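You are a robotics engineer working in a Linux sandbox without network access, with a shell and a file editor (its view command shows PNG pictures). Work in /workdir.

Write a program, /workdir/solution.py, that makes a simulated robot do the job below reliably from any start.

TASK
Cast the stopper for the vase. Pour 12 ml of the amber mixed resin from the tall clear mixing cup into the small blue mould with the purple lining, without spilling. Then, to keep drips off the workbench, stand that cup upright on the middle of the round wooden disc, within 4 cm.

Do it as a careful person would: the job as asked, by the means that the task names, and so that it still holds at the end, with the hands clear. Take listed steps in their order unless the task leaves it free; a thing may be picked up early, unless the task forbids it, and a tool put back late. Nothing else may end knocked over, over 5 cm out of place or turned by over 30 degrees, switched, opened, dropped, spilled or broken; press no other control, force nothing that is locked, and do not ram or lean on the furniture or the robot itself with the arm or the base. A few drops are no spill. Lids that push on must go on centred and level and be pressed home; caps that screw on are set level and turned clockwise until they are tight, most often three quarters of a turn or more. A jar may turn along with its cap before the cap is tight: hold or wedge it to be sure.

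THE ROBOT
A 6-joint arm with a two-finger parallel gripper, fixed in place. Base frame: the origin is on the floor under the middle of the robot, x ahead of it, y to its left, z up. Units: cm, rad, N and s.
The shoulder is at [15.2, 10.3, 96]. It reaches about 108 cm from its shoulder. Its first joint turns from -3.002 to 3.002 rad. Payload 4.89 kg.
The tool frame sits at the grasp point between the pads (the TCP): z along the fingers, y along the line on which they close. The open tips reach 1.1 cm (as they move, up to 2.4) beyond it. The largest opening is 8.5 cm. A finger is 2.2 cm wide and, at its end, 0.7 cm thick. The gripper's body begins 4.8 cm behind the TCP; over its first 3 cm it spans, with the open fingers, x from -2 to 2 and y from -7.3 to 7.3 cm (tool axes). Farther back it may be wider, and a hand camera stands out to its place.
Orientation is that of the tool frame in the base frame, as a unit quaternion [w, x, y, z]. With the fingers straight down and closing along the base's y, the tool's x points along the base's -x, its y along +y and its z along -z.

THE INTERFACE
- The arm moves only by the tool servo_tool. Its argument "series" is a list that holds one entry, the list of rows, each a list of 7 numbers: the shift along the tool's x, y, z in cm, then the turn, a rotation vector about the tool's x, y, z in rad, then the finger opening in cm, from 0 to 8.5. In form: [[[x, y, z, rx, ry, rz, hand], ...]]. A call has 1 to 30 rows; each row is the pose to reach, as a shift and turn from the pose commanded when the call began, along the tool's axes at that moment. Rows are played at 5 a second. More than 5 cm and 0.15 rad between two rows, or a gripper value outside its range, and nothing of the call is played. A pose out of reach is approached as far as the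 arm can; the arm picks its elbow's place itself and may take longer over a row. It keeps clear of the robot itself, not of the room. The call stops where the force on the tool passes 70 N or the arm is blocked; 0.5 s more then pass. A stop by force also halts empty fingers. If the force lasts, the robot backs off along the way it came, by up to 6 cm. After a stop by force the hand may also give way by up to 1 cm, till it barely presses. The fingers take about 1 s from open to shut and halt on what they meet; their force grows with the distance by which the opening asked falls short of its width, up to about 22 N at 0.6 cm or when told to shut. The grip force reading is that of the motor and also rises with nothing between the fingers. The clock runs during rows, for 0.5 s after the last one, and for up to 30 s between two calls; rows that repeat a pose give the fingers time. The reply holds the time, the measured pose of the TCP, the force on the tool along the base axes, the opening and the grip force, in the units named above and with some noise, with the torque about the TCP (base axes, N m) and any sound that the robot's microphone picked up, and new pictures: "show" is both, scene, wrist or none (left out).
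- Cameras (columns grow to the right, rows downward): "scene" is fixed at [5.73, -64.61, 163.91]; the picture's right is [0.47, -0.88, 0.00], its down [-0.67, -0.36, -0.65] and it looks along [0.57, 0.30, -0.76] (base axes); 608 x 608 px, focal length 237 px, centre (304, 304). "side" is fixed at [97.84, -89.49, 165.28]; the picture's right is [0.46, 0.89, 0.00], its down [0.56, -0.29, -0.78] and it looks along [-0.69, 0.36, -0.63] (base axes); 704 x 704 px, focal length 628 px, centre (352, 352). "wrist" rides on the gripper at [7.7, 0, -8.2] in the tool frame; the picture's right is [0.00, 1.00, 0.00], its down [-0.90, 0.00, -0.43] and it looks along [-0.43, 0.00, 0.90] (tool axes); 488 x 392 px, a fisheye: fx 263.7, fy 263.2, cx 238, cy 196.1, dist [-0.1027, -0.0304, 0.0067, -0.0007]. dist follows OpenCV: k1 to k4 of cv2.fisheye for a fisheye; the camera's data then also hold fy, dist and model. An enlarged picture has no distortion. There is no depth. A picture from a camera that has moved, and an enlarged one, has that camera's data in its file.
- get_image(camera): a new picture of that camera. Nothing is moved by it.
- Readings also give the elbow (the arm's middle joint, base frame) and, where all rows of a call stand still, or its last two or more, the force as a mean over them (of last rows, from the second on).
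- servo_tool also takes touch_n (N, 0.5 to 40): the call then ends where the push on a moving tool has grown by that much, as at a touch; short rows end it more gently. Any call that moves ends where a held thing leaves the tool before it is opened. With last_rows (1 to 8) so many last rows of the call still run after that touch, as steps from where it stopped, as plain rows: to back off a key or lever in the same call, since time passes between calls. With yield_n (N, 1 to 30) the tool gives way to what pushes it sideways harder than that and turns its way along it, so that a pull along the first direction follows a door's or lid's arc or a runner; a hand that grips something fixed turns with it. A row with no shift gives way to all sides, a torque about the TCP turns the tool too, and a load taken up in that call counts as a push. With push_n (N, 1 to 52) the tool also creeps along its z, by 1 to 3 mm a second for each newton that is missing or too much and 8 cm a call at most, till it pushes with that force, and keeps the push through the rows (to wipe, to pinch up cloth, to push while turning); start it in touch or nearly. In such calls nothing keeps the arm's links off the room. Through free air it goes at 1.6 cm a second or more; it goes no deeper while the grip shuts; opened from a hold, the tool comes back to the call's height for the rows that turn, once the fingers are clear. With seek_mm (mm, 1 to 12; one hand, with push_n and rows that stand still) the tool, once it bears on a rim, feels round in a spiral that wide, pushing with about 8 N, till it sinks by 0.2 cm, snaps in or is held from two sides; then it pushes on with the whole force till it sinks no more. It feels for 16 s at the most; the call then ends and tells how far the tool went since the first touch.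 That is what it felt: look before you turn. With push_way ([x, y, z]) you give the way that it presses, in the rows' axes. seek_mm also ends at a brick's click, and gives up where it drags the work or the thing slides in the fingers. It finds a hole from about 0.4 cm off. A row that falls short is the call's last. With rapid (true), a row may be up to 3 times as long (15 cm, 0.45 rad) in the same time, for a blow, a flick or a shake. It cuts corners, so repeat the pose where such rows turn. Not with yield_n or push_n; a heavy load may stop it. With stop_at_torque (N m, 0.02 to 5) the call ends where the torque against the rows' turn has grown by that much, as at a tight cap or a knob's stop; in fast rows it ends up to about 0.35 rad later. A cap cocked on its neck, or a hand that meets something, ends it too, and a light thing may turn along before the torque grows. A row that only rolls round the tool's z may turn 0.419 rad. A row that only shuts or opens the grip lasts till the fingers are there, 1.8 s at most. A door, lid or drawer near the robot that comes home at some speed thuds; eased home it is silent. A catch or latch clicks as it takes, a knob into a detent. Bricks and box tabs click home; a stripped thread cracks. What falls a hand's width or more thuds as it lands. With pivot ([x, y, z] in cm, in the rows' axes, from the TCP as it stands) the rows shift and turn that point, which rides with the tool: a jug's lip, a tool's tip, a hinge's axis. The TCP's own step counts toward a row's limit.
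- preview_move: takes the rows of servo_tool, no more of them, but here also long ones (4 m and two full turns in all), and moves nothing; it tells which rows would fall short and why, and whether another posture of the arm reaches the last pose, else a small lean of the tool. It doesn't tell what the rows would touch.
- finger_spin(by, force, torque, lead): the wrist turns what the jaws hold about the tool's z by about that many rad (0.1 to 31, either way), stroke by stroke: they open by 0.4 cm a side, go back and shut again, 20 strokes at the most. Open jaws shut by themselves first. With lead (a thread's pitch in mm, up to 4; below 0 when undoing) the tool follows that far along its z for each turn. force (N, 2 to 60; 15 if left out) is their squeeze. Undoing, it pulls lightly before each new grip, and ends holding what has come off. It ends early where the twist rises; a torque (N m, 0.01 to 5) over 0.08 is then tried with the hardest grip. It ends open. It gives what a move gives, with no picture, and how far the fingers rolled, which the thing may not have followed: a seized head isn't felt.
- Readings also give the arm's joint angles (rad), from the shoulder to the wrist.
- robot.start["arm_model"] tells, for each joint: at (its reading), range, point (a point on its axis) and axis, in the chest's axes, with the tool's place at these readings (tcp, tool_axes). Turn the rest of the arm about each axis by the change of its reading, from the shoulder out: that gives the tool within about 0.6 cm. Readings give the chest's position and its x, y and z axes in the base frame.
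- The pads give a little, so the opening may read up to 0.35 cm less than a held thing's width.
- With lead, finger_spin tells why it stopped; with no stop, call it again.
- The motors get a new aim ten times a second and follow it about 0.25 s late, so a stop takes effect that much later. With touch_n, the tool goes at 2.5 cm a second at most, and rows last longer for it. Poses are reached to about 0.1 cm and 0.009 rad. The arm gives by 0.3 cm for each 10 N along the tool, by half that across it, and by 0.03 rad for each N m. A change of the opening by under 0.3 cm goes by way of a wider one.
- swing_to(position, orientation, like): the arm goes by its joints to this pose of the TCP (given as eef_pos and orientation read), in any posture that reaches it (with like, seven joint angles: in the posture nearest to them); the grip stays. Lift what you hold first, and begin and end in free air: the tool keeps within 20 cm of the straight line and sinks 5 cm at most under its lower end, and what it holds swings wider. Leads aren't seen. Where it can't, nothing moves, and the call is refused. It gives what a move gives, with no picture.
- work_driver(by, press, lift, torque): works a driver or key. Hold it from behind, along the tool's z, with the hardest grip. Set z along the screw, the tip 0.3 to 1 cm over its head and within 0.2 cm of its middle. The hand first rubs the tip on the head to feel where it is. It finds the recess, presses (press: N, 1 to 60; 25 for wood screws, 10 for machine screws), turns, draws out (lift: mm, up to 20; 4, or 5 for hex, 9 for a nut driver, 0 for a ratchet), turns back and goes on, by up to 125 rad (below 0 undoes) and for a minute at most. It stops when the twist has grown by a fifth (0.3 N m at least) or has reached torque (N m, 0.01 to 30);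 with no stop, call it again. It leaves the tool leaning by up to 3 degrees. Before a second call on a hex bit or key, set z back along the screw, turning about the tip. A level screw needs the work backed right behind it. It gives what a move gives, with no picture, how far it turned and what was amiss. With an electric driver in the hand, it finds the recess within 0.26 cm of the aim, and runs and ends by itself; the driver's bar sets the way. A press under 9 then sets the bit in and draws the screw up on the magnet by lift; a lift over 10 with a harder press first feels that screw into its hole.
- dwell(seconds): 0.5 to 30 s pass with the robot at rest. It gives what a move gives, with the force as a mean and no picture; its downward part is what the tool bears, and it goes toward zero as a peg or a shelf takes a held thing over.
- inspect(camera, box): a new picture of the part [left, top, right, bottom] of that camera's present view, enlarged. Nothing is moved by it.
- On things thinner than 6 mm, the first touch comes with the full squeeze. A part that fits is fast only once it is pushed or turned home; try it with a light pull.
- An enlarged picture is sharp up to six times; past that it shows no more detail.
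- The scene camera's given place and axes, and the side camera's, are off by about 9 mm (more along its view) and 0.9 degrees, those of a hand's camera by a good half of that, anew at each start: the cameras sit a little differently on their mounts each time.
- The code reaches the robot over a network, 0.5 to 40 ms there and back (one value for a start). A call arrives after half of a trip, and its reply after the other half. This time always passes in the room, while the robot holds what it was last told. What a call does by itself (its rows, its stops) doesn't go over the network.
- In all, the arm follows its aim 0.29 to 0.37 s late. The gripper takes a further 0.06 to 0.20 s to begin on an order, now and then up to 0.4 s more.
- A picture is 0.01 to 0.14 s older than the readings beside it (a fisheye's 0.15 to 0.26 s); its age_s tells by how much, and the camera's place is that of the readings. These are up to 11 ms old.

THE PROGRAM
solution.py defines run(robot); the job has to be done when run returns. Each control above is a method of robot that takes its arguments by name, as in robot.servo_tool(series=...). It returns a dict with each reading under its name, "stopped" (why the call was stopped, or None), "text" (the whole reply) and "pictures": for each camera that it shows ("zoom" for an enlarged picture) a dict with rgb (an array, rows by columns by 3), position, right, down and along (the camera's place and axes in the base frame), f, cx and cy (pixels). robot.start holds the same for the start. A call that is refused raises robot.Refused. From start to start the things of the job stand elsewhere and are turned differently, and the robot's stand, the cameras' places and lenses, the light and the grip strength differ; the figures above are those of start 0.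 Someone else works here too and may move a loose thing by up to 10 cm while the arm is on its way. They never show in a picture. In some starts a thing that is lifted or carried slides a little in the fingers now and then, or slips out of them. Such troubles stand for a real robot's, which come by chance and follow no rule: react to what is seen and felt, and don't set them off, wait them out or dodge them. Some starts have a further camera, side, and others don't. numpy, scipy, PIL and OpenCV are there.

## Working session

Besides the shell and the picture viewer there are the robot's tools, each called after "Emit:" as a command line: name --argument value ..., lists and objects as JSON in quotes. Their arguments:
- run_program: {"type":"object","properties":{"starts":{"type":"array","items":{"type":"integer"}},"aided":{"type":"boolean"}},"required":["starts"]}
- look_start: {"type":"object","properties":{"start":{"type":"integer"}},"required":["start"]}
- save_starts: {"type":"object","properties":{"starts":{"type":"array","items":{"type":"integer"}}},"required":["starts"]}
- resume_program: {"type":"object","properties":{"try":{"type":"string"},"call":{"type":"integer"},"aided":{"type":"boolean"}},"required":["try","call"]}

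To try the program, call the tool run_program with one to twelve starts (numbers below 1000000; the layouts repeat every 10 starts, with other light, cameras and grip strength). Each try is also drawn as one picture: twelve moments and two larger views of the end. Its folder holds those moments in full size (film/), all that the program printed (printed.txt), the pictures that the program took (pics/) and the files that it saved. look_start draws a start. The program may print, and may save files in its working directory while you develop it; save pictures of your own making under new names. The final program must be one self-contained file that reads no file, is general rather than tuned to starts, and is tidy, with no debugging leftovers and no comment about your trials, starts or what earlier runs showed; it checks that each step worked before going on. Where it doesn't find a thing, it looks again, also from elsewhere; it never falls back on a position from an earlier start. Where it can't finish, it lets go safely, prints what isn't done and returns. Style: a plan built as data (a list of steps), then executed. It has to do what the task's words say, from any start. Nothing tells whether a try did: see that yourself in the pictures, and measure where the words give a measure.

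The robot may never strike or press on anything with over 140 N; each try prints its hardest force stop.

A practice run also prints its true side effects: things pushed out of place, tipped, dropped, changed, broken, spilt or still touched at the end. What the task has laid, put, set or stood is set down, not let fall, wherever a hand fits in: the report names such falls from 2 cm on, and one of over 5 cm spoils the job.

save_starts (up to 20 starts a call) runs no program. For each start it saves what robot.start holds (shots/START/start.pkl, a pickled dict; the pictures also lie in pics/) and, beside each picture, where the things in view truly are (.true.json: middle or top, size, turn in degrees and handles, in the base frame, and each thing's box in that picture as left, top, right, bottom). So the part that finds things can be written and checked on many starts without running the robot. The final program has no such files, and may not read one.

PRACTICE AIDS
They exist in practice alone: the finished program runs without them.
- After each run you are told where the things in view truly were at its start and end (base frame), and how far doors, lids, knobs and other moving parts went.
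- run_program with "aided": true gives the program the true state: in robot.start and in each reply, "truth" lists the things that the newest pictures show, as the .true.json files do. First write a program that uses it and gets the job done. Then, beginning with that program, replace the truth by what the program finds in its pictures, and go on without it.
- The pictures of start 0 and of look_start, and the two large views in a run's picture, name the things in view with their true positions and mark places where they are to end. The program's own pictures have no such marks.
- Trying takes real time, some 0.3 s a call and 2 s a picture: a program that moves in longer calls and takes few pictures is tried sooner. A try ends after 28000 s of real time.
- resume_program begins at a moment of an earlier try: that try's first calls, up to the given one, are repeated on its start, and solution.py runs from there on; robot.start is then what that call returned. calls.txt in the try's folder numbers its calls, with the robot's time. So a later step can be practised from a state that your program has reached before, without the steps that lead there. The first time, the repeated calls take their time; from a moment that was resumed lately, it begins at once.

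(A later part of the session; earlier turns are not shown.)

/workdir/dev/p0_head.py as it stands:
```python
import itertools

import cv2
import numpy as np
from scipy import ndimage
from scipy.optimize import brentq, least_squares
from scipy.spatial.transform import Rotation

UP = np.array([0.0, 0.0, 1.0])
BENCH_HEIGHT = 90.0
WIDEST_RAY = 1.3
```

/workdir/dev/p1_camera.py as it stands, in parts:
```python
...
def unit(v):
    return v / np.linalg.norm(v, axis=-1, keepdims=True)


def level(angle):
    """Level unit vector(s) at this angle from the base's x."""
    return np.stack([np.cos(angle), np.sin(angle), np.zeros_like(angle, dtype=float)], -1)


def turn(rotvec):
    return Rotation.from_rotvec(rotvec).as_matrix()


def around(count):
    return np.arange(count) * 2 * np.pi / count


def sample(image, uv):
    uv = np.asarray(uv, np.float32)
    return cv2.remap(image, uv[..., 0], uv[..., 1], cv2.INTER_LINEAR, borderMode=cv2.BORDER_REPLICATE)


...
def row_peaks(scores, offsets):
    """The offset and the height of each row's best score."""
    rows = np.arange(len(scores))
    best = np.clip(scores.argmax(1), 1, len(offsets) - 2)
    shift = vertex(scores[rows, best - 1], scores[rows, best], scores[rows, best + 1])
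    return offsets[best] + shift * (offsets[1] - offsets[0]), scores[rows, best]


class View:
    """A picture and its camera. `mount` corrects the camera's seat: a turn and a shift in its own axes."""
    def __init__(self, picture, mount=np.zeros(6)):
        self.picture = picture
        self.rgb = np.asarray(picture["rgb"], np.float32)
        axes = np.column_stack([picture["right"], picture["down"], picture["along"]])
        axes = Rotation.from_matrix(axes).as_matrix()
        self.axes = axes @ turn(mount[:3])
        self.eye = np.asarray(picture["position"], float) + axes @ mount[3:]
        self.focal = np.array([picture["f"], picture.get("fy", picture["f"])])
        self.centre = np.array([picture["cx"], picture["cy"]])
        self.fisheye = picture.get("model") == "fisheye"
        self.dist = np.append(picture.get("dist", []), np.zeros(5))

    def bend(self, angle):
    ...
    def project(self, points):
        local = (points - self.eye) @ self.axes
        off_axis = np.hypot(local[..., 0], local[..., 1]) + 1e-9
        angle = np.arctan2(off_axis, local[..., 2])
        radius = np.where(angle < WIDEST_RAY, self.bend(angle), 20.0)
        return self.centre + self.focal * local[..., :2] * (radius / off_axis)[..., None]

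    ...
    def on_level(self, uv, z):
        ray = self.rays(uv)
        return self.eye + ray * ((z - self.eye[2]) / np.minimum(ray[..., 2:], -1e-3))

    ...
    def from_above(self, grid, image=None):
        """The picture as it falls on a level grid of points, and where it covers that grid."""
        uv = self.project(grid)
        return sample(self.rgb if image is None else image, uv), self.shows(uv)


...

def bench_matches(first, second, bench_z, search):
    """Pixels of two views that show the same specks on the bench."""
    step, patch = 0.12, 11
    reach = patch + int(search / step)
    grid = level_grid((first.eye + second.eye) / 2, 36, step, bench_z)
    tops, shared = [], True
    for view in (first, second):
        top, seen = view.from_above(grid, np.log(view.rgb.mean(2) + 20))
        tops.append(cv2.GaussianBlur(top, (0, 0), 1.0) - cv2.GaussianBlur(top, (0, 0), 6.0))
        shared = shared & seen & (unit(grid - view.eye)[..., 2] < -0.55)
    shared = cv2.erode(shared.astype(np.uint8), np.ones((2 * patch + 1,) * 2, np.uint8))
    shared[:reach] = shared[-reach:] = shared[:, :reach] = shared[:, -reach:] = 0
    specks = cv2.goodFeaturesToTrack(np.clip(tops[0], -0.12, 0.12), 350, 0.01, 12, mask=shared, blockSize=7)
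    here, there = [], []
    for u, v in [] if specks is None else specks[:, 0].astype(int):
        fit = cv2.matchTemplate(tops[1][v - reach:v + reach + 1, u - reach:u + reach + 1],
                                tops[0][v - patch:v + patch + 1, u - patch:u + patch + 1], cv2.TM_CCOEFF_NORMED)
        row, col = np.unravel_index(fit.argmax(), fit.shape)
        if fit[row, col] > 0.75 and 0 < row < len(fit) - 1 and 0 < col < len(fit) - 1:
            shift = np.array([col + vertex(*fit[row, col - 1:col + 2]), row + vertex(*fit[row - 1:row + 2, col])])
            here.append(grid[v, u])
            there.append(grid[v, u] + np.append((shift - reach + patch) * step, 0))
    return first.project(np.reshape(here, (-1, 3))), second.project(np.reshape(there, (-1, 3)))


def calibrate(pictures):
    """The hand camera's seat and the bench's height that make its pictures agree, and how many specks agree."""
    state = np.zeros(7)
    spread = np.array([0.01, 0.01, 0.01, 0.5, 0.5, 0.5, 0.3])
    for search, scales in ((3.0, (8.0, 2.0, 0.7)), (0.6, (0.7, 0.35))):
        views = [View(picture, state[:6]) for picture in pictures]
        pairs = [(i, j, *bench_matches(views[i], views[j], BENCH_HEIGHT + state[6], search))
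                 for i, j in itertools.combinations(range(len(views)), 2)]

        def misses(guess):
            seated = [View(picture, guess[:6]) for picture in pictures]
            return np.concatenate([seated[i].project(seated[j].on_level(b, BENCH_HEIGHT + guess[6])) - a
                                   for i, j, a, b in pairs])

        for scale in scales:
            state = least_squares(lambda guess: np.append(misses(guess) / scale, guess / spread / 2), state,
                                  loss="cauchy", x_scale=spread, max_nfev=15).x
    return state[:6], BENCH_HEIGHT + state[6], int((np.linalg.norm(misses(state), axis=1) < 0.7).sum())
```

```bash
cd /workdir; cat > dev/t_cal3.py <<'EOF'
import pickle,time,sys
exec(open('/workdir/dev/p0_head.py').read()+open('/workdir/dev/p1_camera.py').read())
np.set_printoptions(precision=2,suppress=True,linewidth=170)
cal=pickle.load(open('/workdir/dev/cal5.pkl','rb'))
ims=[]
for s in (21,25):
    L=dict(pickle.load(open(f'/workdir/runs/005_start{s}/log.pkl','rb')))
    tags=('start','survey','mould','cupview','hover','low','clear')
    P=[L[k]['pictures']['wrist'] for k in tags]
    P=[dict(p,cx=p['cx']+.5,cy=p['cy']+.5) for p in P]
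    for k,p in zip(tags,P):
        q=L[k]['orientation']; R=Rotation.from_quat(q[1:]+q[:1]).as_matrix(); v=View(p)
        print(k,p['age_s'],R.T@(v.eye-L[k]['eef_pos']),np.degrees(Rotation.from_matrix(R.T@v.axes).as_euler('xyz')))
    m,z,_=cal[s]
    V=[View(p,m) for p in P]
    pairs=[(i,j,*bench_matches(V[i],V[j],z,0.6)) for i,j in itertools.combinations(range(len(V)),2)]
    def mis(g):
        W=[View(p,g[:6]) for p in P]
        return [W[i].project(W[j].on_level(b,90+g[6]))-a for i,j,a,b in pairs]
    r=least_squares(lambda g:np.concatenate(mis(g)).ravel()/0.35,np.r_[m,z-90],loss='cauchy',x_scale='jac')
    for (i,j,a,b),e in zip(pairs,mis(r.x)):
        if len(e)>30: print(s,tags[i],tags[j],len(e),np.median(e,0),np.median(np.abs(e-np.median(e,0)),0))
        if (i,j) in((1,3),(3,4),(4,5)):
            im=cv2.resize(P[i]['rgb'],None,fx=1.3,fy=1.3)
            for p,d in zip(a,e): cv2.circle(im,tuple((p*1.3).astype(int)),2,(0,255,0)); cv2.line(im,tuple((p*1.3).astype(int)),tuple((p*1.3+d*20).astype(int)),(0,0,255))
            ims.append(im)
cv2.imwrite('/workdir/pics/a.png',np.vstack([np.hstack(ims[:3]),np.hstack(ims[3:])])[...,::-1])
EOF
python3 dev/t_cal3.py
```

```text
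start 0.231 [ 7.73 -0.03 -8.13] [-25.49  -0.07  89.87]
survey 0.231 [ 7.69  0.06 -8.11] [-25.47  -0.03  89.82]
mould 0.231 [ 7.62  0.01 -8.15] [-25.49   0.02  89.87]
cupview 0.226 [ 7.62  0.03 -8.15] [-25.48   0.04  89.89]
hover 0.221 [ 7.67  0.03 -8.14] [-25.49   0.02  89.81]
low 0.233 [ 7.66  0.03 -8.14] [-25.5    0.01  89.84]
clear 0.235 [ 7.71  0.03 -8.13] [-25.45  -0.03  89.84]
21 start survey 127 [-0.07 -0.01] [0.25 0.43]
21 start mould 53 [-0.21  0.12] [0.31 0.33]
21 start cupview 144 [-0.07  0.09] [0.18 0.28]
21 survey mould 54 [ 0.39 -0.08] [0.39 0.26]
21 survey cupview 223 [0.09 0.07] [0.23 0.2 ]
21 survey hover 123 [-0.06  0.03] [0.6  0.22]
21 survey low 58 [-0.    0.08] [0.35 0.16]
21 mould cupview 54 [-0.15 -0.04] [0.24 0.34]
21 mould hover 36 [-0.26 -0.21] [0.55 1.11]
21 cupview hover 166 [ 0.03 -0.09] [0.25 0.23]
21 cupview low 88 [-0.08 -0.13] [0.16 0.17]
21 cupview clear 51 [-0.03 -0.08] [0.15 0.27]
21 hover low 79 [-0.04 -0.08] [0.24 0.23]
21 hover clear 50 [0.05 0.02] [0.19 0.2 ]
start 0.197 [ 7.66  0.01 -8.14] [-25.52  -0.09  90.09]
survey 0.198 [ 7.7   0.04 -8.12] [-25.53   0.08  89.93]
mould 0.178 [ 7.65  0.04 -8.16] [-25.5    0.01  90.06]
cupview 0.205 [ 7.69  0.03 -8.13] [-25.6   -0.01  90.02]
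hover 0.206 [ 7.67  0.05 -8.15] [-25.47   0.15  90.02]
low 0.181 [ 7.7   0.02 -8.14] [-25.47   0.13  90.02]
clear 0.185 [ 7.7   0.02 -8.12] [-25.43  -0.05  89.9 ]
25 start survey 63 [ 0.1  -0.02] [0.18 0.14]
25 start cupview 66 [ 0.12 -0.18] [0.24 0.38]
25 survey mould 103 [ 0.18 -0.01] [0.18 0.22]
25 survey cupview 242 [-0.03 -0.05] [0.13 0.14]
25 survey hover 153 [-0.04  0.1 ] [0.21 0.14]
25 survey low 105 [-0.06  0.03] [0.17 0.14]
25 survey clear 82 [0.04 0.12] [0.1  0.09]
25 mould cupview 41 [ 0.06 -0.26] [0.19 0.2 ]
25 mould hover 51 [-0.13 -0.2 ] [0.2  0.32]
25 cupview hover 164 [-0.02 -0.04] [0.15 0.13]
25 cupview low 115 [-0.02 -0.02] [0.15 0.16]
25 cupview clear 81 [0.06 0.07] [0.09 0.13]
25 hover low 111 [-0.07 -0.13] [0.14 0.15]
25 hover clear 123 [0.07 0.02] [0.11 0.13]
25 low clear 52 [0.08 0.13] [0.23 0.17]
```

View /workdir/pics/a.png

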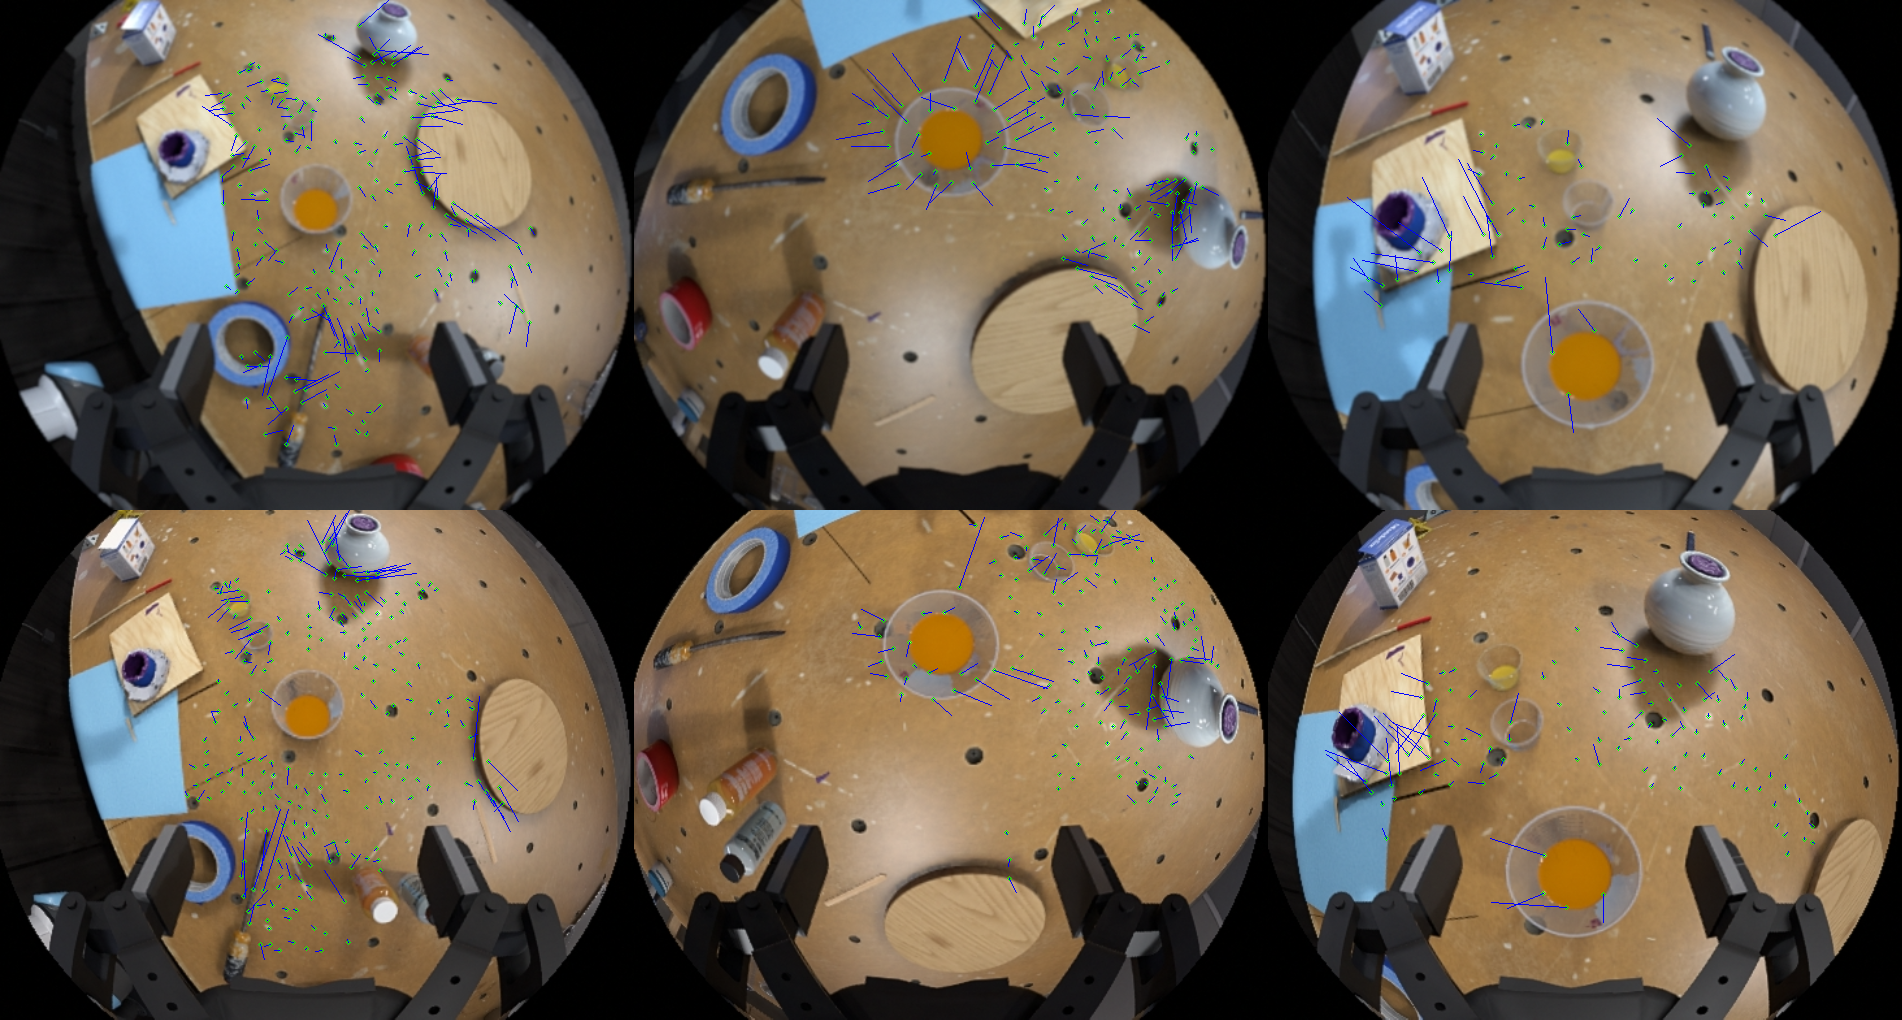

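```bash
cd /workdir; python3 - <<'EOF'
s=open('dev/p1_camera.py').read()
s=s.replace('''        self.centre = np.array([picture["cx"], picture["cy"]])
        self.fisheye = picture.get("model") == "fisheye"
''','''        self.fisheye = picture.get("model") == "fisheye"
        self.centre = np.array([picture["cx"], picture["cy"]]) + (0.5 if self.fisheye else -0.5)
''')
s=s.replace('''        shared = shared & seen & (unit(grid - view.eye)[..., 2] < -0.55)
''','''        bare = view.from_above(grid, wooden(view.rgb).astype(np.float32))[0] > 0.5
        bare = ndimage.binary_closing(bare, iterations=4)
        shared = shared & seen & bare & (unit(grid - view.eye)[..., 2] < -0.5)
''')
s=s.replace('''def bench_matches(''','''def wooden(rgb):
    """Pixels with the brown of the bench or of other wood."""
    red, green, blue = np.moveaxis(cv2.GaussianBlur(rgb, (0, 0), 0.8), -1, 0)
    return (red > 55) & (green > 0.6 * red) & (green < 0.97 * red) & (blue > 0.18 * red) & (blue < 0.86 * red)


def bench_matches(''')
s=s.replace("0.5, 0.5, 0.5, 0.3])","0.5, 0.5, 0.5, 0.3])").replace("fit[row, col] > 0.75","fit[row, col] > 0.7")
open('dev/p1_camera.py','w').write(s)
EOF
python3 dev/t_cal.py
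cat > dev/p2_cup.py <<'EOF'
# ---------------------------------------------------------------- the cup and its resin

@dataclass
class Cup:
    """The cup: the centre of its rim, its axes (z out of the mouth, y across the grip) and the resin's height."""
    rim: np.ndarray
    axes: np.ndarray
    surface: float = 0.0
    oval: float = 0.0

    @property
    def tilt(self):
        return float(np.arccos(np.clip(self.axes[2, 2], -1, 1)))

    @property
    def lip(self):
        """The lowest point of a tilted cup's rim."""
        axis = self.axes[:, 2]
        return self.rim + RIM_RADIUS * unit(axis * axis[2] - UP)

    @property
    def foot(self):
        return self.rim - self.axes[:, 2] * RIM_HEIGHT

    def stretch(self, angle, depth=0.0):
        """The factor by which the grip's squeeze changes the radius."""
        return 1 + self.oval * np.cos(2 * angle) * (1 - depth / CUP_DEPTH)

    def rim_points(self, angle, wider=0.0):
        radius = RIM_RADIUS * self.stretch(angle) + wider
        return self.rim + (level(angle) * radius[..., None]) @ self.axes.T

    def off_rim(self, view, uv):
        """How far outside the rim these pixels lie, in its plane."""
        eye, rays = (view.eye - self.rim) @ self.axes, view.rays(uv) @ self.axes
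        x, y, _ = (eye - rays * (eye[2] / rays[:, 2:])).T
        return np.hypot(x, y) - RIM_RADIUS * self.stretch(np.arctan2(y, x))

    def off_shore(self, view, uv):
        """How far beyond the cup's wall or floor these pixels lie, on the resin's surface."""
        x, y, z = ((view.on_level(uv, self.surface) - self.rim) @ self.axes).T
        wall = (MOUTH_RADIUS + CUP_TAPER * z) * (1 + OVAL_SHARE * (self.stretch(np.arctan2(y, x), -z) - 1))
        return np.maximum(np.hypot(x, y) - wall, -z - CUP_DEPTH)

    def volume(self, surface=None):
        """The ml that lie under a level surface at this height."""
        surface = self.surface if surface is None else surface
        slices = 600
        depth = (np.arange(slices) + 0.5) * CUP_DEPTH / slices
        radius = MOUTH_RADIUS - CUP_TAPER * depth
        above_axis = surface - self.rim[2] + depth * np.cos(self.tilt)
        chord = np.clip(above_axis / max(np.sin(self.tilt), 0.01) / radius, -1, 1)
        area = radius ** 2 * (np.arccos(-chord) + chord * np.sqrt(1 - chord ** 2))
        return float(area.mean() * CUP_DEPTH)

    def holding(self, ml):
        return replace(self, surface=brentq(lambda z: self.volume(z) - ml, self.rim[2] - 15, self.rim[2] + 15))


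def amber(rgb):
    """Pixels with the deep amber of resin that is seen through the cup's mouth."""
    red, green, blue = np.moveaxis(cv2.GaussianBlur(rgb, (0, 0), 0.8), -1, 0)
    return (red > 50) & (blue < 0.2 * red) & (green > 0.46 * red) & (green < 0.78 * red)


def from_grey(view):
    """How far each pixel's colour lies from the pale grey of the cup's rim."""
    grey = 1.15 * np.median(view.rgb[wooden(view.rgb)].mean(1))
    off = cv2.GaussianBlur(view.rgb, (0, 0), 0.6) - grey
    return np.linalg.norm(off - 0.5 * off.mean(2, keepdims=True), axis=2).astype(np.float32)


def rim_line(inner, middle, outer):
    """How much a spot stands out from both sides as a thin grey line."""
    return 0.7 * np.minimum(inner, outer) + 0.3 * np.maximum(inner, outer) - middle


def seek_rim(view, colour, cup, reach):
    """The cup, moved to where a thin grey ring shows best within `reach` cm."""
    step, angles = 0.06, around(72)
    count = int(reach / step)
    ticks = np.arange(-count - 80, count + 81) * step
    plane = cup.rim + ticks[None, :, None] * cup.axes[:, 0] + ticks[:, None, None] * cup.axes[:, 1]
    flat = sample(colour, view.project(plane))

    def shifted(radius, angle):
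        u, v = np.rint(80 + radius * level(angle)[:2] / step).astype(int)
        return flat[v:v + 2 * count + 1, u:u + 2 * count + 1]

    sizes = np.arange(0.86, 1.16, 0.02)
    scores = np.array([sum(np.clip(rim_line(*(shifted(size * RIM_RADIUS * cup.stretch(angle) + side, angle)
                                              for side in (-0.26, 0, 0.26))), -6, 12) for angle in angles)
                       for size in sizes])
    size, row, col = np.unravel_index(scores.argmax(), scores.shape)
    return replace(cup, rim=view.eye + (plane[80 + row, 80 + col] - view.eye) / sizes[size])


def rim_pixels(view, colour, cup, reach):
    """Pixels on the rim's line near where this cup has it."""
    angles, offsets = around(RIM_SAMPLES), np.arange(-reach, reach + 0.01, 0.02)
    scores = rim_line(*(sample(colour, view.project(cup.rim_points(angles[:, None], offsets + side)))
                        for side in (-0.24, 0, 0.24)))
    offset, score = row_peaks(ndimage.gaussian_filter1d(scores, 2.0, axis=1), offsets)
    good = (score > 3) & (np.abs(offset) < reach - 0.03)
    return view.project(cup.rim_points(angles[good], offset[good]))


def shore_pixels(view, cup):
    """Pixels on the outline of the resin inside the rim, and the outward direction at each."""
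    mouth = np.zeros(view.rgb.shape[:2], np.uint8)
    cv2.fillPoly(mouth, [np.rint(view.project(cup.rim_points(around(60)))).astype(np.int32)], 1)
    pool = cv2.morphologyEx(mouth & amber(view.rgb), cv2.MORPH_OPEN, np.ones((3, 3), np.uint8))
    outlines = cv2.findContours(pool, cv2.RETR_EXTERNAL, cv2.CHAIN_APPROX_NONE)[0]
    outline = max(outlines, key=cv2.contourArea, default=np.zeros((0, 1, 2)))[:, 0].astype(float)
    if len(outline) < 30:
        return np.zeros((0, 2)), np.zeros((0, 2))
    outline = ndimage.gaussian_filter1d(outline, 3.0, axis=0, mode="wrap")
    along = unit(np.roll(outline, -1, 0) - np.roll(outline, 1, 0) + 1e-9)
    outline, outward = outline[::2], (along[:, ::-1] * [-1, 1])[::2]
    offsets = np.arange(-4, 5.01, 0.25)
    depth = sample(view.rgb[..., 0] - 2 * view.rgb[..., 2], outline[:, None] + outward[:, None] * offsets[:, None])
    offset, fall = row_peaks(-ndimage.gaussian_filter1d(depth, 3.0, axis=1, order=1), offsets)
    shore = outline + outward * offset[:, None]
    good = (fall > 2) & (cup.off_rim(view, shore) < -0.3)
    return shore[good], outward[good]


def cup_misses(view, cup, rim, shore, outward):
    """By how many pixels the rim's and the shore's pixels miss this cup."""
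    beyond = cup.off_shore(view, shore)
    per_pixel = np.maximum(np.abs(cup.off_shore(view, shore + outward) - beyond), 0.01)
    return cup.off_rim(view, rim) * view.focal[0] / np.linalg.norm(cup.rim - view.eye), beyond / per_pixel


def fit_cup(view, guess, reach, standing_on=None):
    """The cup with resin in it that a view shows near the guess, or None.

    With `standing_on`, the height of what bears it, the cup is taken to be upright there.
    """
    colour = from_grey(view)
    first = seek_rim(view, colour, guess, reach)
    spread = np.array([1.0, 1.0, 1.0, 0.1, 0.1, 1.0, 0.02])
    if standing_on is not None:
        first = replace(first, rim=view.on_level(view.project(first.rim), standing_on + RIM_HEIGHT))
        spread = np.array([1.0, 1.0, 0.03, 0.001, 0.001, 1.0, 0.0002])
    first = first.holding(max(guess.volume(), 5.0))

    def moved(change):
        return Cup(first.rim + change[:3], first.axes @ turn([change[3], change[4], 0]),
                   first.surface + change[5], first.oval + change[6])

    change = np.zeros(7)
    for band, scales in ((0.3, (8.0, 1.5)), (0.16, (0.6,))):
        rim = rim_pixels(view, colour, moved(change), band)
        shore, outward = shore_pixels(view, moved(change))
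        if len(rim) < 0.3 * RIM_SAMPLES or len(shore) < 15:
            return None
        for scale in scales:
            change = least_squares(
                lambda c: np.append(np.concatenate(cup_misses(view, moved(c), rim, shore, outward)) / scale, c / spread),
                change, loss="soft_l1" if scale > 1 else "cauchy", x_scale=spread, max_nfev=25).x
    cup = moved(change)
    on_rim, on_shore = (np.abs(miss) < 1.6 for miss in cup_misses(view, cup, rim, shore, outward))
    DEBUG.update(rim=rim, shore=shore, outward=outward, q=(on_rim.sum() / RIM_SAMPLES, on_shore.mean()), cup=cup)
    return cup if on_rim.sum() > 0.4 * RIM_SAMPLES and on_shore.mean() > 0.5 else None


EOF
cat > dev/p0_head.py <<'EOF'
import itertools
from dataclasses import dataclass, replace

import cv2
import numpy as np
from scipy import ndimage
from scipy.optimize import brentq, least_squares
from scipy.spatial.transform import Rotation

UP = np.array([0.0, 0.0, 1.0])
BENCH_HEIGHT = 90.0
WIDEST_RAY = 1.3
RIM_RADIUS = 3.65
RIM_HEIGHT = 9.42
MOUTH_RADIUS = 3.58
CUP_TAPER = 0.095
CUP_DEPTH = 9.25
OVAL_SHARE = 0.0
RIM_SAMPLES = 120
DEBUG = {}


EOF
cat > dev/common.py <<'EOF'
import pickle,time,sys,glob,json,os
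for _f in sorted(glob.glob('/workdir/dev/p[0-9]_*.py')): exec(compile(open(_f).read(),_f,'exec'))
np.set_printoptions(precision=2,suppress=True,linewidth=170)
def loadpic(f):
    p={k:(np.array(v) if isinstance(v,list) else v) for k,v in json.load(open(f[:-4]+'.json')).items()}
    p['rgb']=cv2.imread(f)[...,::-1].copy(); return p
def q2R(q): return Rotation.from_quat(list(q[1:])+list(q[:1])).as_matrix()
def tru(o,n): return next((t for t in o['truth'] if t['name']==n),None)
def draw_cup(v,cup,D,size=380):
    uv=v.project(cup.rim_points(around(200))); lo=uv.min(0)-12; k=size/((uv.max(0)+12-lo).max())
    im=cv2.warpAffine(v.picture['rgb'],np.array([[k,0,-k*lo[0]],[0,k,-k*lo[1]]]),(size,size),flags=cv2.INTER_CUBIC)
    g=np.stack(np.meshgrid(np.arange(size),np.arange(size)),-1).reshape(-1,2)/k+lo
    m=(cup.off_shore(v,g)<0).reshape(size,size).astype(np.uint8)
    cv2.drawContours(im,cv2.findContours(m,0,1)[0],-1,(0,0,255),1)
    for p in uv: cv2.circle(im,tuple(np.rint((p-lo)*k).astype(int)),0,(255,0,0))
    for p in np.vstack([D['rim'],D['shore']]): cv2.circle(im,tuple(np.rint((p-lo)*k).astype(int)),1,(0,255,0),-1)
    return im
def mosaic(ims,cols,out='/workdir/pics/a.png'):
    ims=list(ims)+[np.zeros_like(ims[0])]*(-len(ims)%cols)
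    cv2.imwrite(out,np.vstack([np.hstack(ims[i:i+cols]) for i in range(0,len(ims),cols)])[...,::-1])
EOF
cat > dev/t_cup.py <<'EOF'
exec(open('/workdir/dev/common.py').read())
cal=pickle.load(open('/workdir/dev/cal5.pkl','rb')); ims=[]; data=[]
for s in (20,21,22,23,25):
    L=pickle.load(open(f'/workdir/runs/005_start{s}/log.pkl','rb')); m,z,_=cal[s]
    for tag,o in L:
        if tag in('start','mould'): continue
        t=tru(o,'mixing cup'); v=View(list(o['pictures'].values())[0],m)
        if 'orientation' in o: R=q2R(o['orientation']); p=np.array(o['eef_pos'])
        st=tag in('survey','cupview','hover','low','clear')
        if st: g=Cup(np.array(t['centre'])+[0.5,0.5,4.7],np.eye(3))
        else:
            A=R@turn([0,np.pi*0.75,0]); g=Cup(p+A[:,2]*2.2,A,oval=0.02)
        t0=time.time(); DEBUG.clear(); c=fit_cup(v,g.holding(40),1.8,z+(1.8 if tag=='clear' else 0) if st else None)
        if not DEBUG: print(s,tag,'none'); continue
        ok=c is not None; c=DEBUG['cup']
        if s in(20,21,25): print(s,tag,ok,c.rim-c.axes[:,2]*4.7-t['centre'],'tilt %.1f/%d oval %.3f vol %.1f'%(np.degrees(c.tilt),t['tilt'],c.oval,c.volume()),np.array(DEBUG['q']),'%.1fs'%(time.time()-t0))
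        data.append((s,tag,v,c,dict(DEBUG)))
        if s in(21,25) and tag in('survey','hover','low','lift','liftz','tilt35','tilt55','tilt62','tiltz','dischover'): ims.append(draw_cup(v,c,DEBUG))
mosaic(ims,5)
EOF
python3 dev/t_cup.py
```

```text
20 [-0.414  0.371 -0.289] [ 0.133  0.072 -0.503] 89.94 516 4.0
20 [-0.416  0.317 -0.372] [ 0.339 -0.029  0.079] 89.243 271 2.0
20 [-0.376  0.27  -0.237] [ 0.184  0.084 -0.591] 89.986 547 4.0
21 [-0.145 -0.271  0.194] [-0.299 -0.283 -0.359] 89.82 403 3.9
21 [-0.14  -0.279  0.245] [-0.232 -0.315 -0.101] 89.479 216 1.6
21 [-0.296 -0.294  0.178] [-0.378 -0.335 -0.652] 89.998 514 3.0
22 [-0.267  0.52   0.774] [ 0.327  0.269 -0.133] 89.945 666 3.0
22 [-0.284  0.473  0.754] [0.478 0.177 0.313] 89.426 318 1.6
22 [-0.232  0.507  0.794] [ 0.35   0.283 -0.11 ] 89.881 668 3.1
23 [-0.062  0.161  0.068] [ 0.186 -0.215  0.152] 89.863 600 3.2
23 [-0.046  0.157  0.041] [ 0.301 -0.267  0.568] 89.372 306 1.7
23 [-0.102  0.15   0.074] [ 0.165 -0.232  0.07 ] 89.9 427 3.1
25 [-0.173  0.172  0.087] [0.269 0.099 0.229] 89.778 653 4.6
25 [-0.166  0.195  0.088] [0.334 0.062 0.561] 89.405 330 2.1
25 [-0.193  0.182  0.151] [0.248 0.093 0.209] 89.747 522 4.0
20 survey True [-0.03  0.01 -0.01] tilt 0.0/0 oval -0.000 vol 35.2 [0.88 0.97] 0.2s
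20 cupview True [ 0.06 -0.07  0.24] tilt 0.0/0 oval -0.000 vol 26.7 [1. 1.] 0.1s
20 hover True [ 0.05 -0.05  0.25] tilt 0.2/0 oval -0.000 vol 27.9 [1. 1.] 0.2s
20 low True [ 0.02 -0.03  0.1 ] tilt 0.3/0 oval -0.000 vol 34.1 [0.82 1.  ] 0.2s
20 shut True [ 0.05 -0.08 -0.15] tilt 0.5/0 oval 0.024 vol 30.3 [0.82 0.97] 0.2s
20 lift True [ 0.07 -0.02 -0.21] tilt 0.5/0 oval 0.025 vol 29.9 [0.79 0.98] 0.2s
20 liftz True [-0.04 -0.06 -0.22] tilt 0.2/0 oval 0.026 vol 29.7 [0.81 0.91] 0.2s
20 near True [ 0.1  -0.03 -0.25] tilt 0.4/0 oval 0.023 vol 31.0 [0.74 1.  ] 0.2s
20 tilt35 True [-0.06 -0.01 -0.13] tilt 34.8/35 oval 0.023 vol 38.2 [0.74 0.68] 0.2s
20 tilt55 True [-0.08 -0.02 -0.08] tilt 55.7/55 oval 0.023 vol 37.2 [0.79 0.74] 0.2s
20 tilt62 True [-0.12 -0.11  0.01] tilt 62.9/62 oval 0.025 vol 32.1 [0.83 0.9 ] 0.2s
20 tiltz True [-0.15 -0.2   0.09] tilt 63.6/62 oval 0.027 vol 31.0 [0.84 0.81] 0.2s
20 back True [ 0.07 -0.03 -0.19] tilt 0.5/0 oval 0.023 vol 29.9 [0.81 0.87] 0.2s
20 discnear True [ 0.07 -0.03 -0.22] tilt 0.9/0 oval 0.025 vol 30.8 [0.74 0.96] 0.2s
20 dischover True [ 0.04  0.02 -0.3 ] tilt 0.9/0 oval 0.027 vol 32.0 [0.72 0.97] 0.2s
20 down True [ 0.04 -0.02 -0.27] tilt 0.8/0 oval 0.026 vol 31.3 [0.79 0.95] 0.2s
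20 clear True [ 0.07 -0.03  0.08] tilt 0.2/0 oval -0.000 vol 29.9 [1.   0.97] 0.2s
21 survey True [-0.09 -0.18 -0.15] tilt 0.0/0 oval 0.000 vol 35.4 [0.92 1.  ] 0.2s
21 cupview True [ 0.01 -0.23  0.1 ] tilt 0.0/0 oval 0.000 vol 28.5 [1. 1.] 0.2s
21 hover True [ 0.   -0.18  0.14] tilt 0.2/0 oval 0.000 vol 28.8 [1. 1.] 0.2s
21 low True [-0.01 -0.18 -0.05] tilt 0.4/0 oval -0.000 vol 34.2 [0.85 1.  ] 0.2s
21 shut True [ 0.02 -0.16 -0.4 ] tilt 0.6/0 oval 0.034 vol 29.5 [0.91 0.77] 0.2s
21 lift True [-0.05 -0.24 -0.54] tilt 0.5/0 oval 0.035 vol 28.2 [0.93 0.83] 0.2s
21 liftz True [-0.19 -0.29 -0.56] tilt 0.9/0 oval 0.034 vol 23.9 [0.88 0.63] 0.2s
21 near True [ 0.01 -0.23 -0.53] tilt 0.4/0 oval 0.035 vol 29.1 [0.78 0.75] 0.2s
21 tilt35 True [-0.26 -0.3  -0.44] tilt 34.4/35 oval 0.035 vol 38.4 [0.72 0.61] 0.2s
21 tilt55 True [-0.39 -0.34 -0.29] tilt 55.2/55 oval 0.038 vol 38.3 [0.88 0.63] 0.2s
21 tilt62 True [-0.38 -0.19 -0.21] tilt 62.5/62 oval 0.035 vol 32.4 [0.93 0.8 ] 0.2s
21 tiltz True [-0.45 -0.29 -0.1 ] tilt 63.9/62 oval 0.036 vol 30.4 [0.78 0.85] 0.3s
21 back True [ 0.05 -0.19 -0.47] tilt 0.3/0 oval 0.036 vol 25.3 [0.92 0.65] 0.2s
21 discnear True [-0.11 -0.18 -0.57] tilt 0.9/0 oval 0.037 vol 31.7 [0.82 0.83] 0.2s
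21 dischover True [-0.13 -0.23 -0.58] tilt 0.7/0 oval 0.042 vol 29.7 [0.7  0.81] 0.2s
21 down True [-0.1  -0.17 -0.51] tilt 0.6/0 oval 0.040 vol 30.9 [0.85 0.8 ] 0.2s
21 clear True [-0.05 -0.21 -0.25] tilt 0.4/0 oval -0.000 vol 29.7 [1. 1.] 0.2s
25 survey True [ 0.13 -0.12 -0.01] tilt 0.0/0 oval -0.000 vol 41.1 [0.86 1.  ] 0.2s
25 cupview True [0.2  0.03 0.08] tilt 0.0/0 oval 0.000 vol 32.0 [1. 1.] 0.2s
25 hover True [0.17 0.02 0.07] tilt 0.1/0 oval 0.000 vol 32.7 [1. 1.] 0.2s
25 low True [ 0.15 -0.   -0.07] tilt 0.4/0 oval 0.000 vol 36.4 [0.79 1.  ] 0.2s
25 shut True [ 0.12  0.02 -0.31] tilt 0.9/0 oval 0.025 vol 31.9 [0.82 0.86] 0.2s
25 lift True [ 0.22 -0.05 -0.37] tilt 1.2/2 oval 0.024 vol 32.3 [0.93 0.92] 0.2s
25 liftz True [ 0.27 -0.13 -0.36] tilt 1.8/2 oval 0.022 vol 30.8 [0.97 0.74] 0.2s
25 near True [ 0.15  0.03 -0.31] tilt 1.7/2 oval 0.025 vol 33.8 [0.9  0.95] 0.2s
25 tilt35 True [ 0.14 -0.11 -0.24] tilt 36.5/37 oval 0.026 vol 38.2 [0.93 0.72] 0.2s
25 tilt55 True [ 0.17 -0.23 -0.19] tilt 56.7/57 oval 0.027 vol 33.5 [0.92 0.77] 0.2s
25 tilt62 True [ 0.16 -0.26 -0.1 ] tilt 64.1/64 oval 0.027 vol 32.2 [0.99 0.83] 0.2s
25 tiltz True [ 0.25 -0.29 -0.02] tilt 64.8/64 oval 0.027 vol 31.5 [0.98 0.83] 0.2s
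25 back True [ 0.14 -0.02 -0.38] tilt 1.5/2 oval 0.026 vol 32.3 [0.97 0.87] 0.2s
25 discnear True [ 0.15 -0.07 -0.42] tilt 8.0/8 oval 0.029 vol 34.2 [0.93 0.86] 0.2s
25 dischover True [ 0.14 -0.13 -0.46] tilt 10.2/10 oval 0.030 vol 35.5 [0.75 0.88] 0.2s
25 down True [ 0.15 -0.09 -0.37] tilt 9.6/10 oval 0.028 vol 33.7 [0.93 0.98] 0.1s
25 clear True [ 0.12 -0.12  0.03] tilt 0.3/0 oval -0.000 vol 34.5 [0.99 1.  ] 0.1s
```

View /workdir/pics/a.png

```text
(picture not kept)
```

```bash
cd /workdir; ls dev; cat > dev/t_fing.py <<'EOF'
exec(open('/workdir/dev/common.py').read())
cal=pickle.load(open('/workdir/dev/cal5.pkl','rb'))
for s in (20,21,22,23,25):
    L=dict(pickle.load(open(f'/workdir/runs/005_start{s}/log.pkl','rb'))); m,z,_=cal[s]
    row=[]
    for tag in ('survey','cupview','hover','clear'):
        o=L[tag]; v=View(o['pictures']['wrist'],m); R=q2R(o['orientation']); p=np.array(o['eef_pos'])
        ys=np.arange(3.4,5.0,0.01); e=[]
        for sg in (-1,1):
            X=p+np.array([[[x,sg*y,1.1] for y in ys] for x in (-0.5,0,0.5)])@R.T
            pr=sample(v.rgb[...,0]-v.rgb[...,2],v.project(X)).mean(0)
            e.append(ys[np.argmin(ndimage.gaussian_filter1d(pr,4,order=1))])
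        t=tru(o,'mixing cup'); c=fit_cup(v,Cup(np.array(t['centre'])+[0,0,4.7],np.eye(3)).holding(40),1.0,z+(1.8 if tag=='clear' else 0))
        row.append('%s mid %.2f half %.2f err %s'%(tag,(e[1]-e[0])/2,(e[1]+e[0])/2,(c.rim-t['centre'])[:2]))
    print(s,' | '.join(row))
EOF
python3 dev/t_fing.py
```

```text
__pycache__
cal5.pkl
common.py
lib0.py
p0_head.py
p1_camera.py
p2_cup.py
sheet.py
t_cal.py
t_cal2.py
t_cal3.py
t_cup.py
20 survey mid 0.36 half 3.89 err [-0.03  0.01] | cupview mid 0.43 half 3.90 err [ 0.06 -0.07] | hover mid 0.03 half 4.22 err [ 0.03 -0.05] | clear mid -0.01 half 4.23 err [ 0.06 -0.02]
21 survey mid 0.28 half 4.07 err [-0.09 -0.18] | cupview mid 0.16 half 4.19 err [ 0.01 -0.23] | hover mid 0.16 half 4.18 err [-0.01 -0.18] | clear mid 0.13 half 4.17 err [-0.07 -0.18]
22 survey mid 0.09 half 4.25 err [ 0.04 -0.05] | cupview mid 0.09 half 4.24 err [0.13 0.06] | hover mid 0.09 half 4.22 err [0.1  0.03] | clear mid 0.07 half 4.23 err [0.05 0.07]
23 survey mid -0.15 half 4.00 err [-0.08  0.  ] | cupview mid 0.05 half 4.20 err [-0.   -0.05] | hover mid 0.02 half 4.20 err [-0.03 -0.04] | clear mid 0.06 half 4.21 err [-0.11  0.04]
25 survey mid -0.02 half 4.37 err [ 0.13 -0.12] | cupview mid 0.14 half 4.19 err [0.2  0.03] | hover mid 0.19 half 4.18 err [0.17 0.  ] | clear mid 0.13 half 4.13 err [ 0.1  -0.14]
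```

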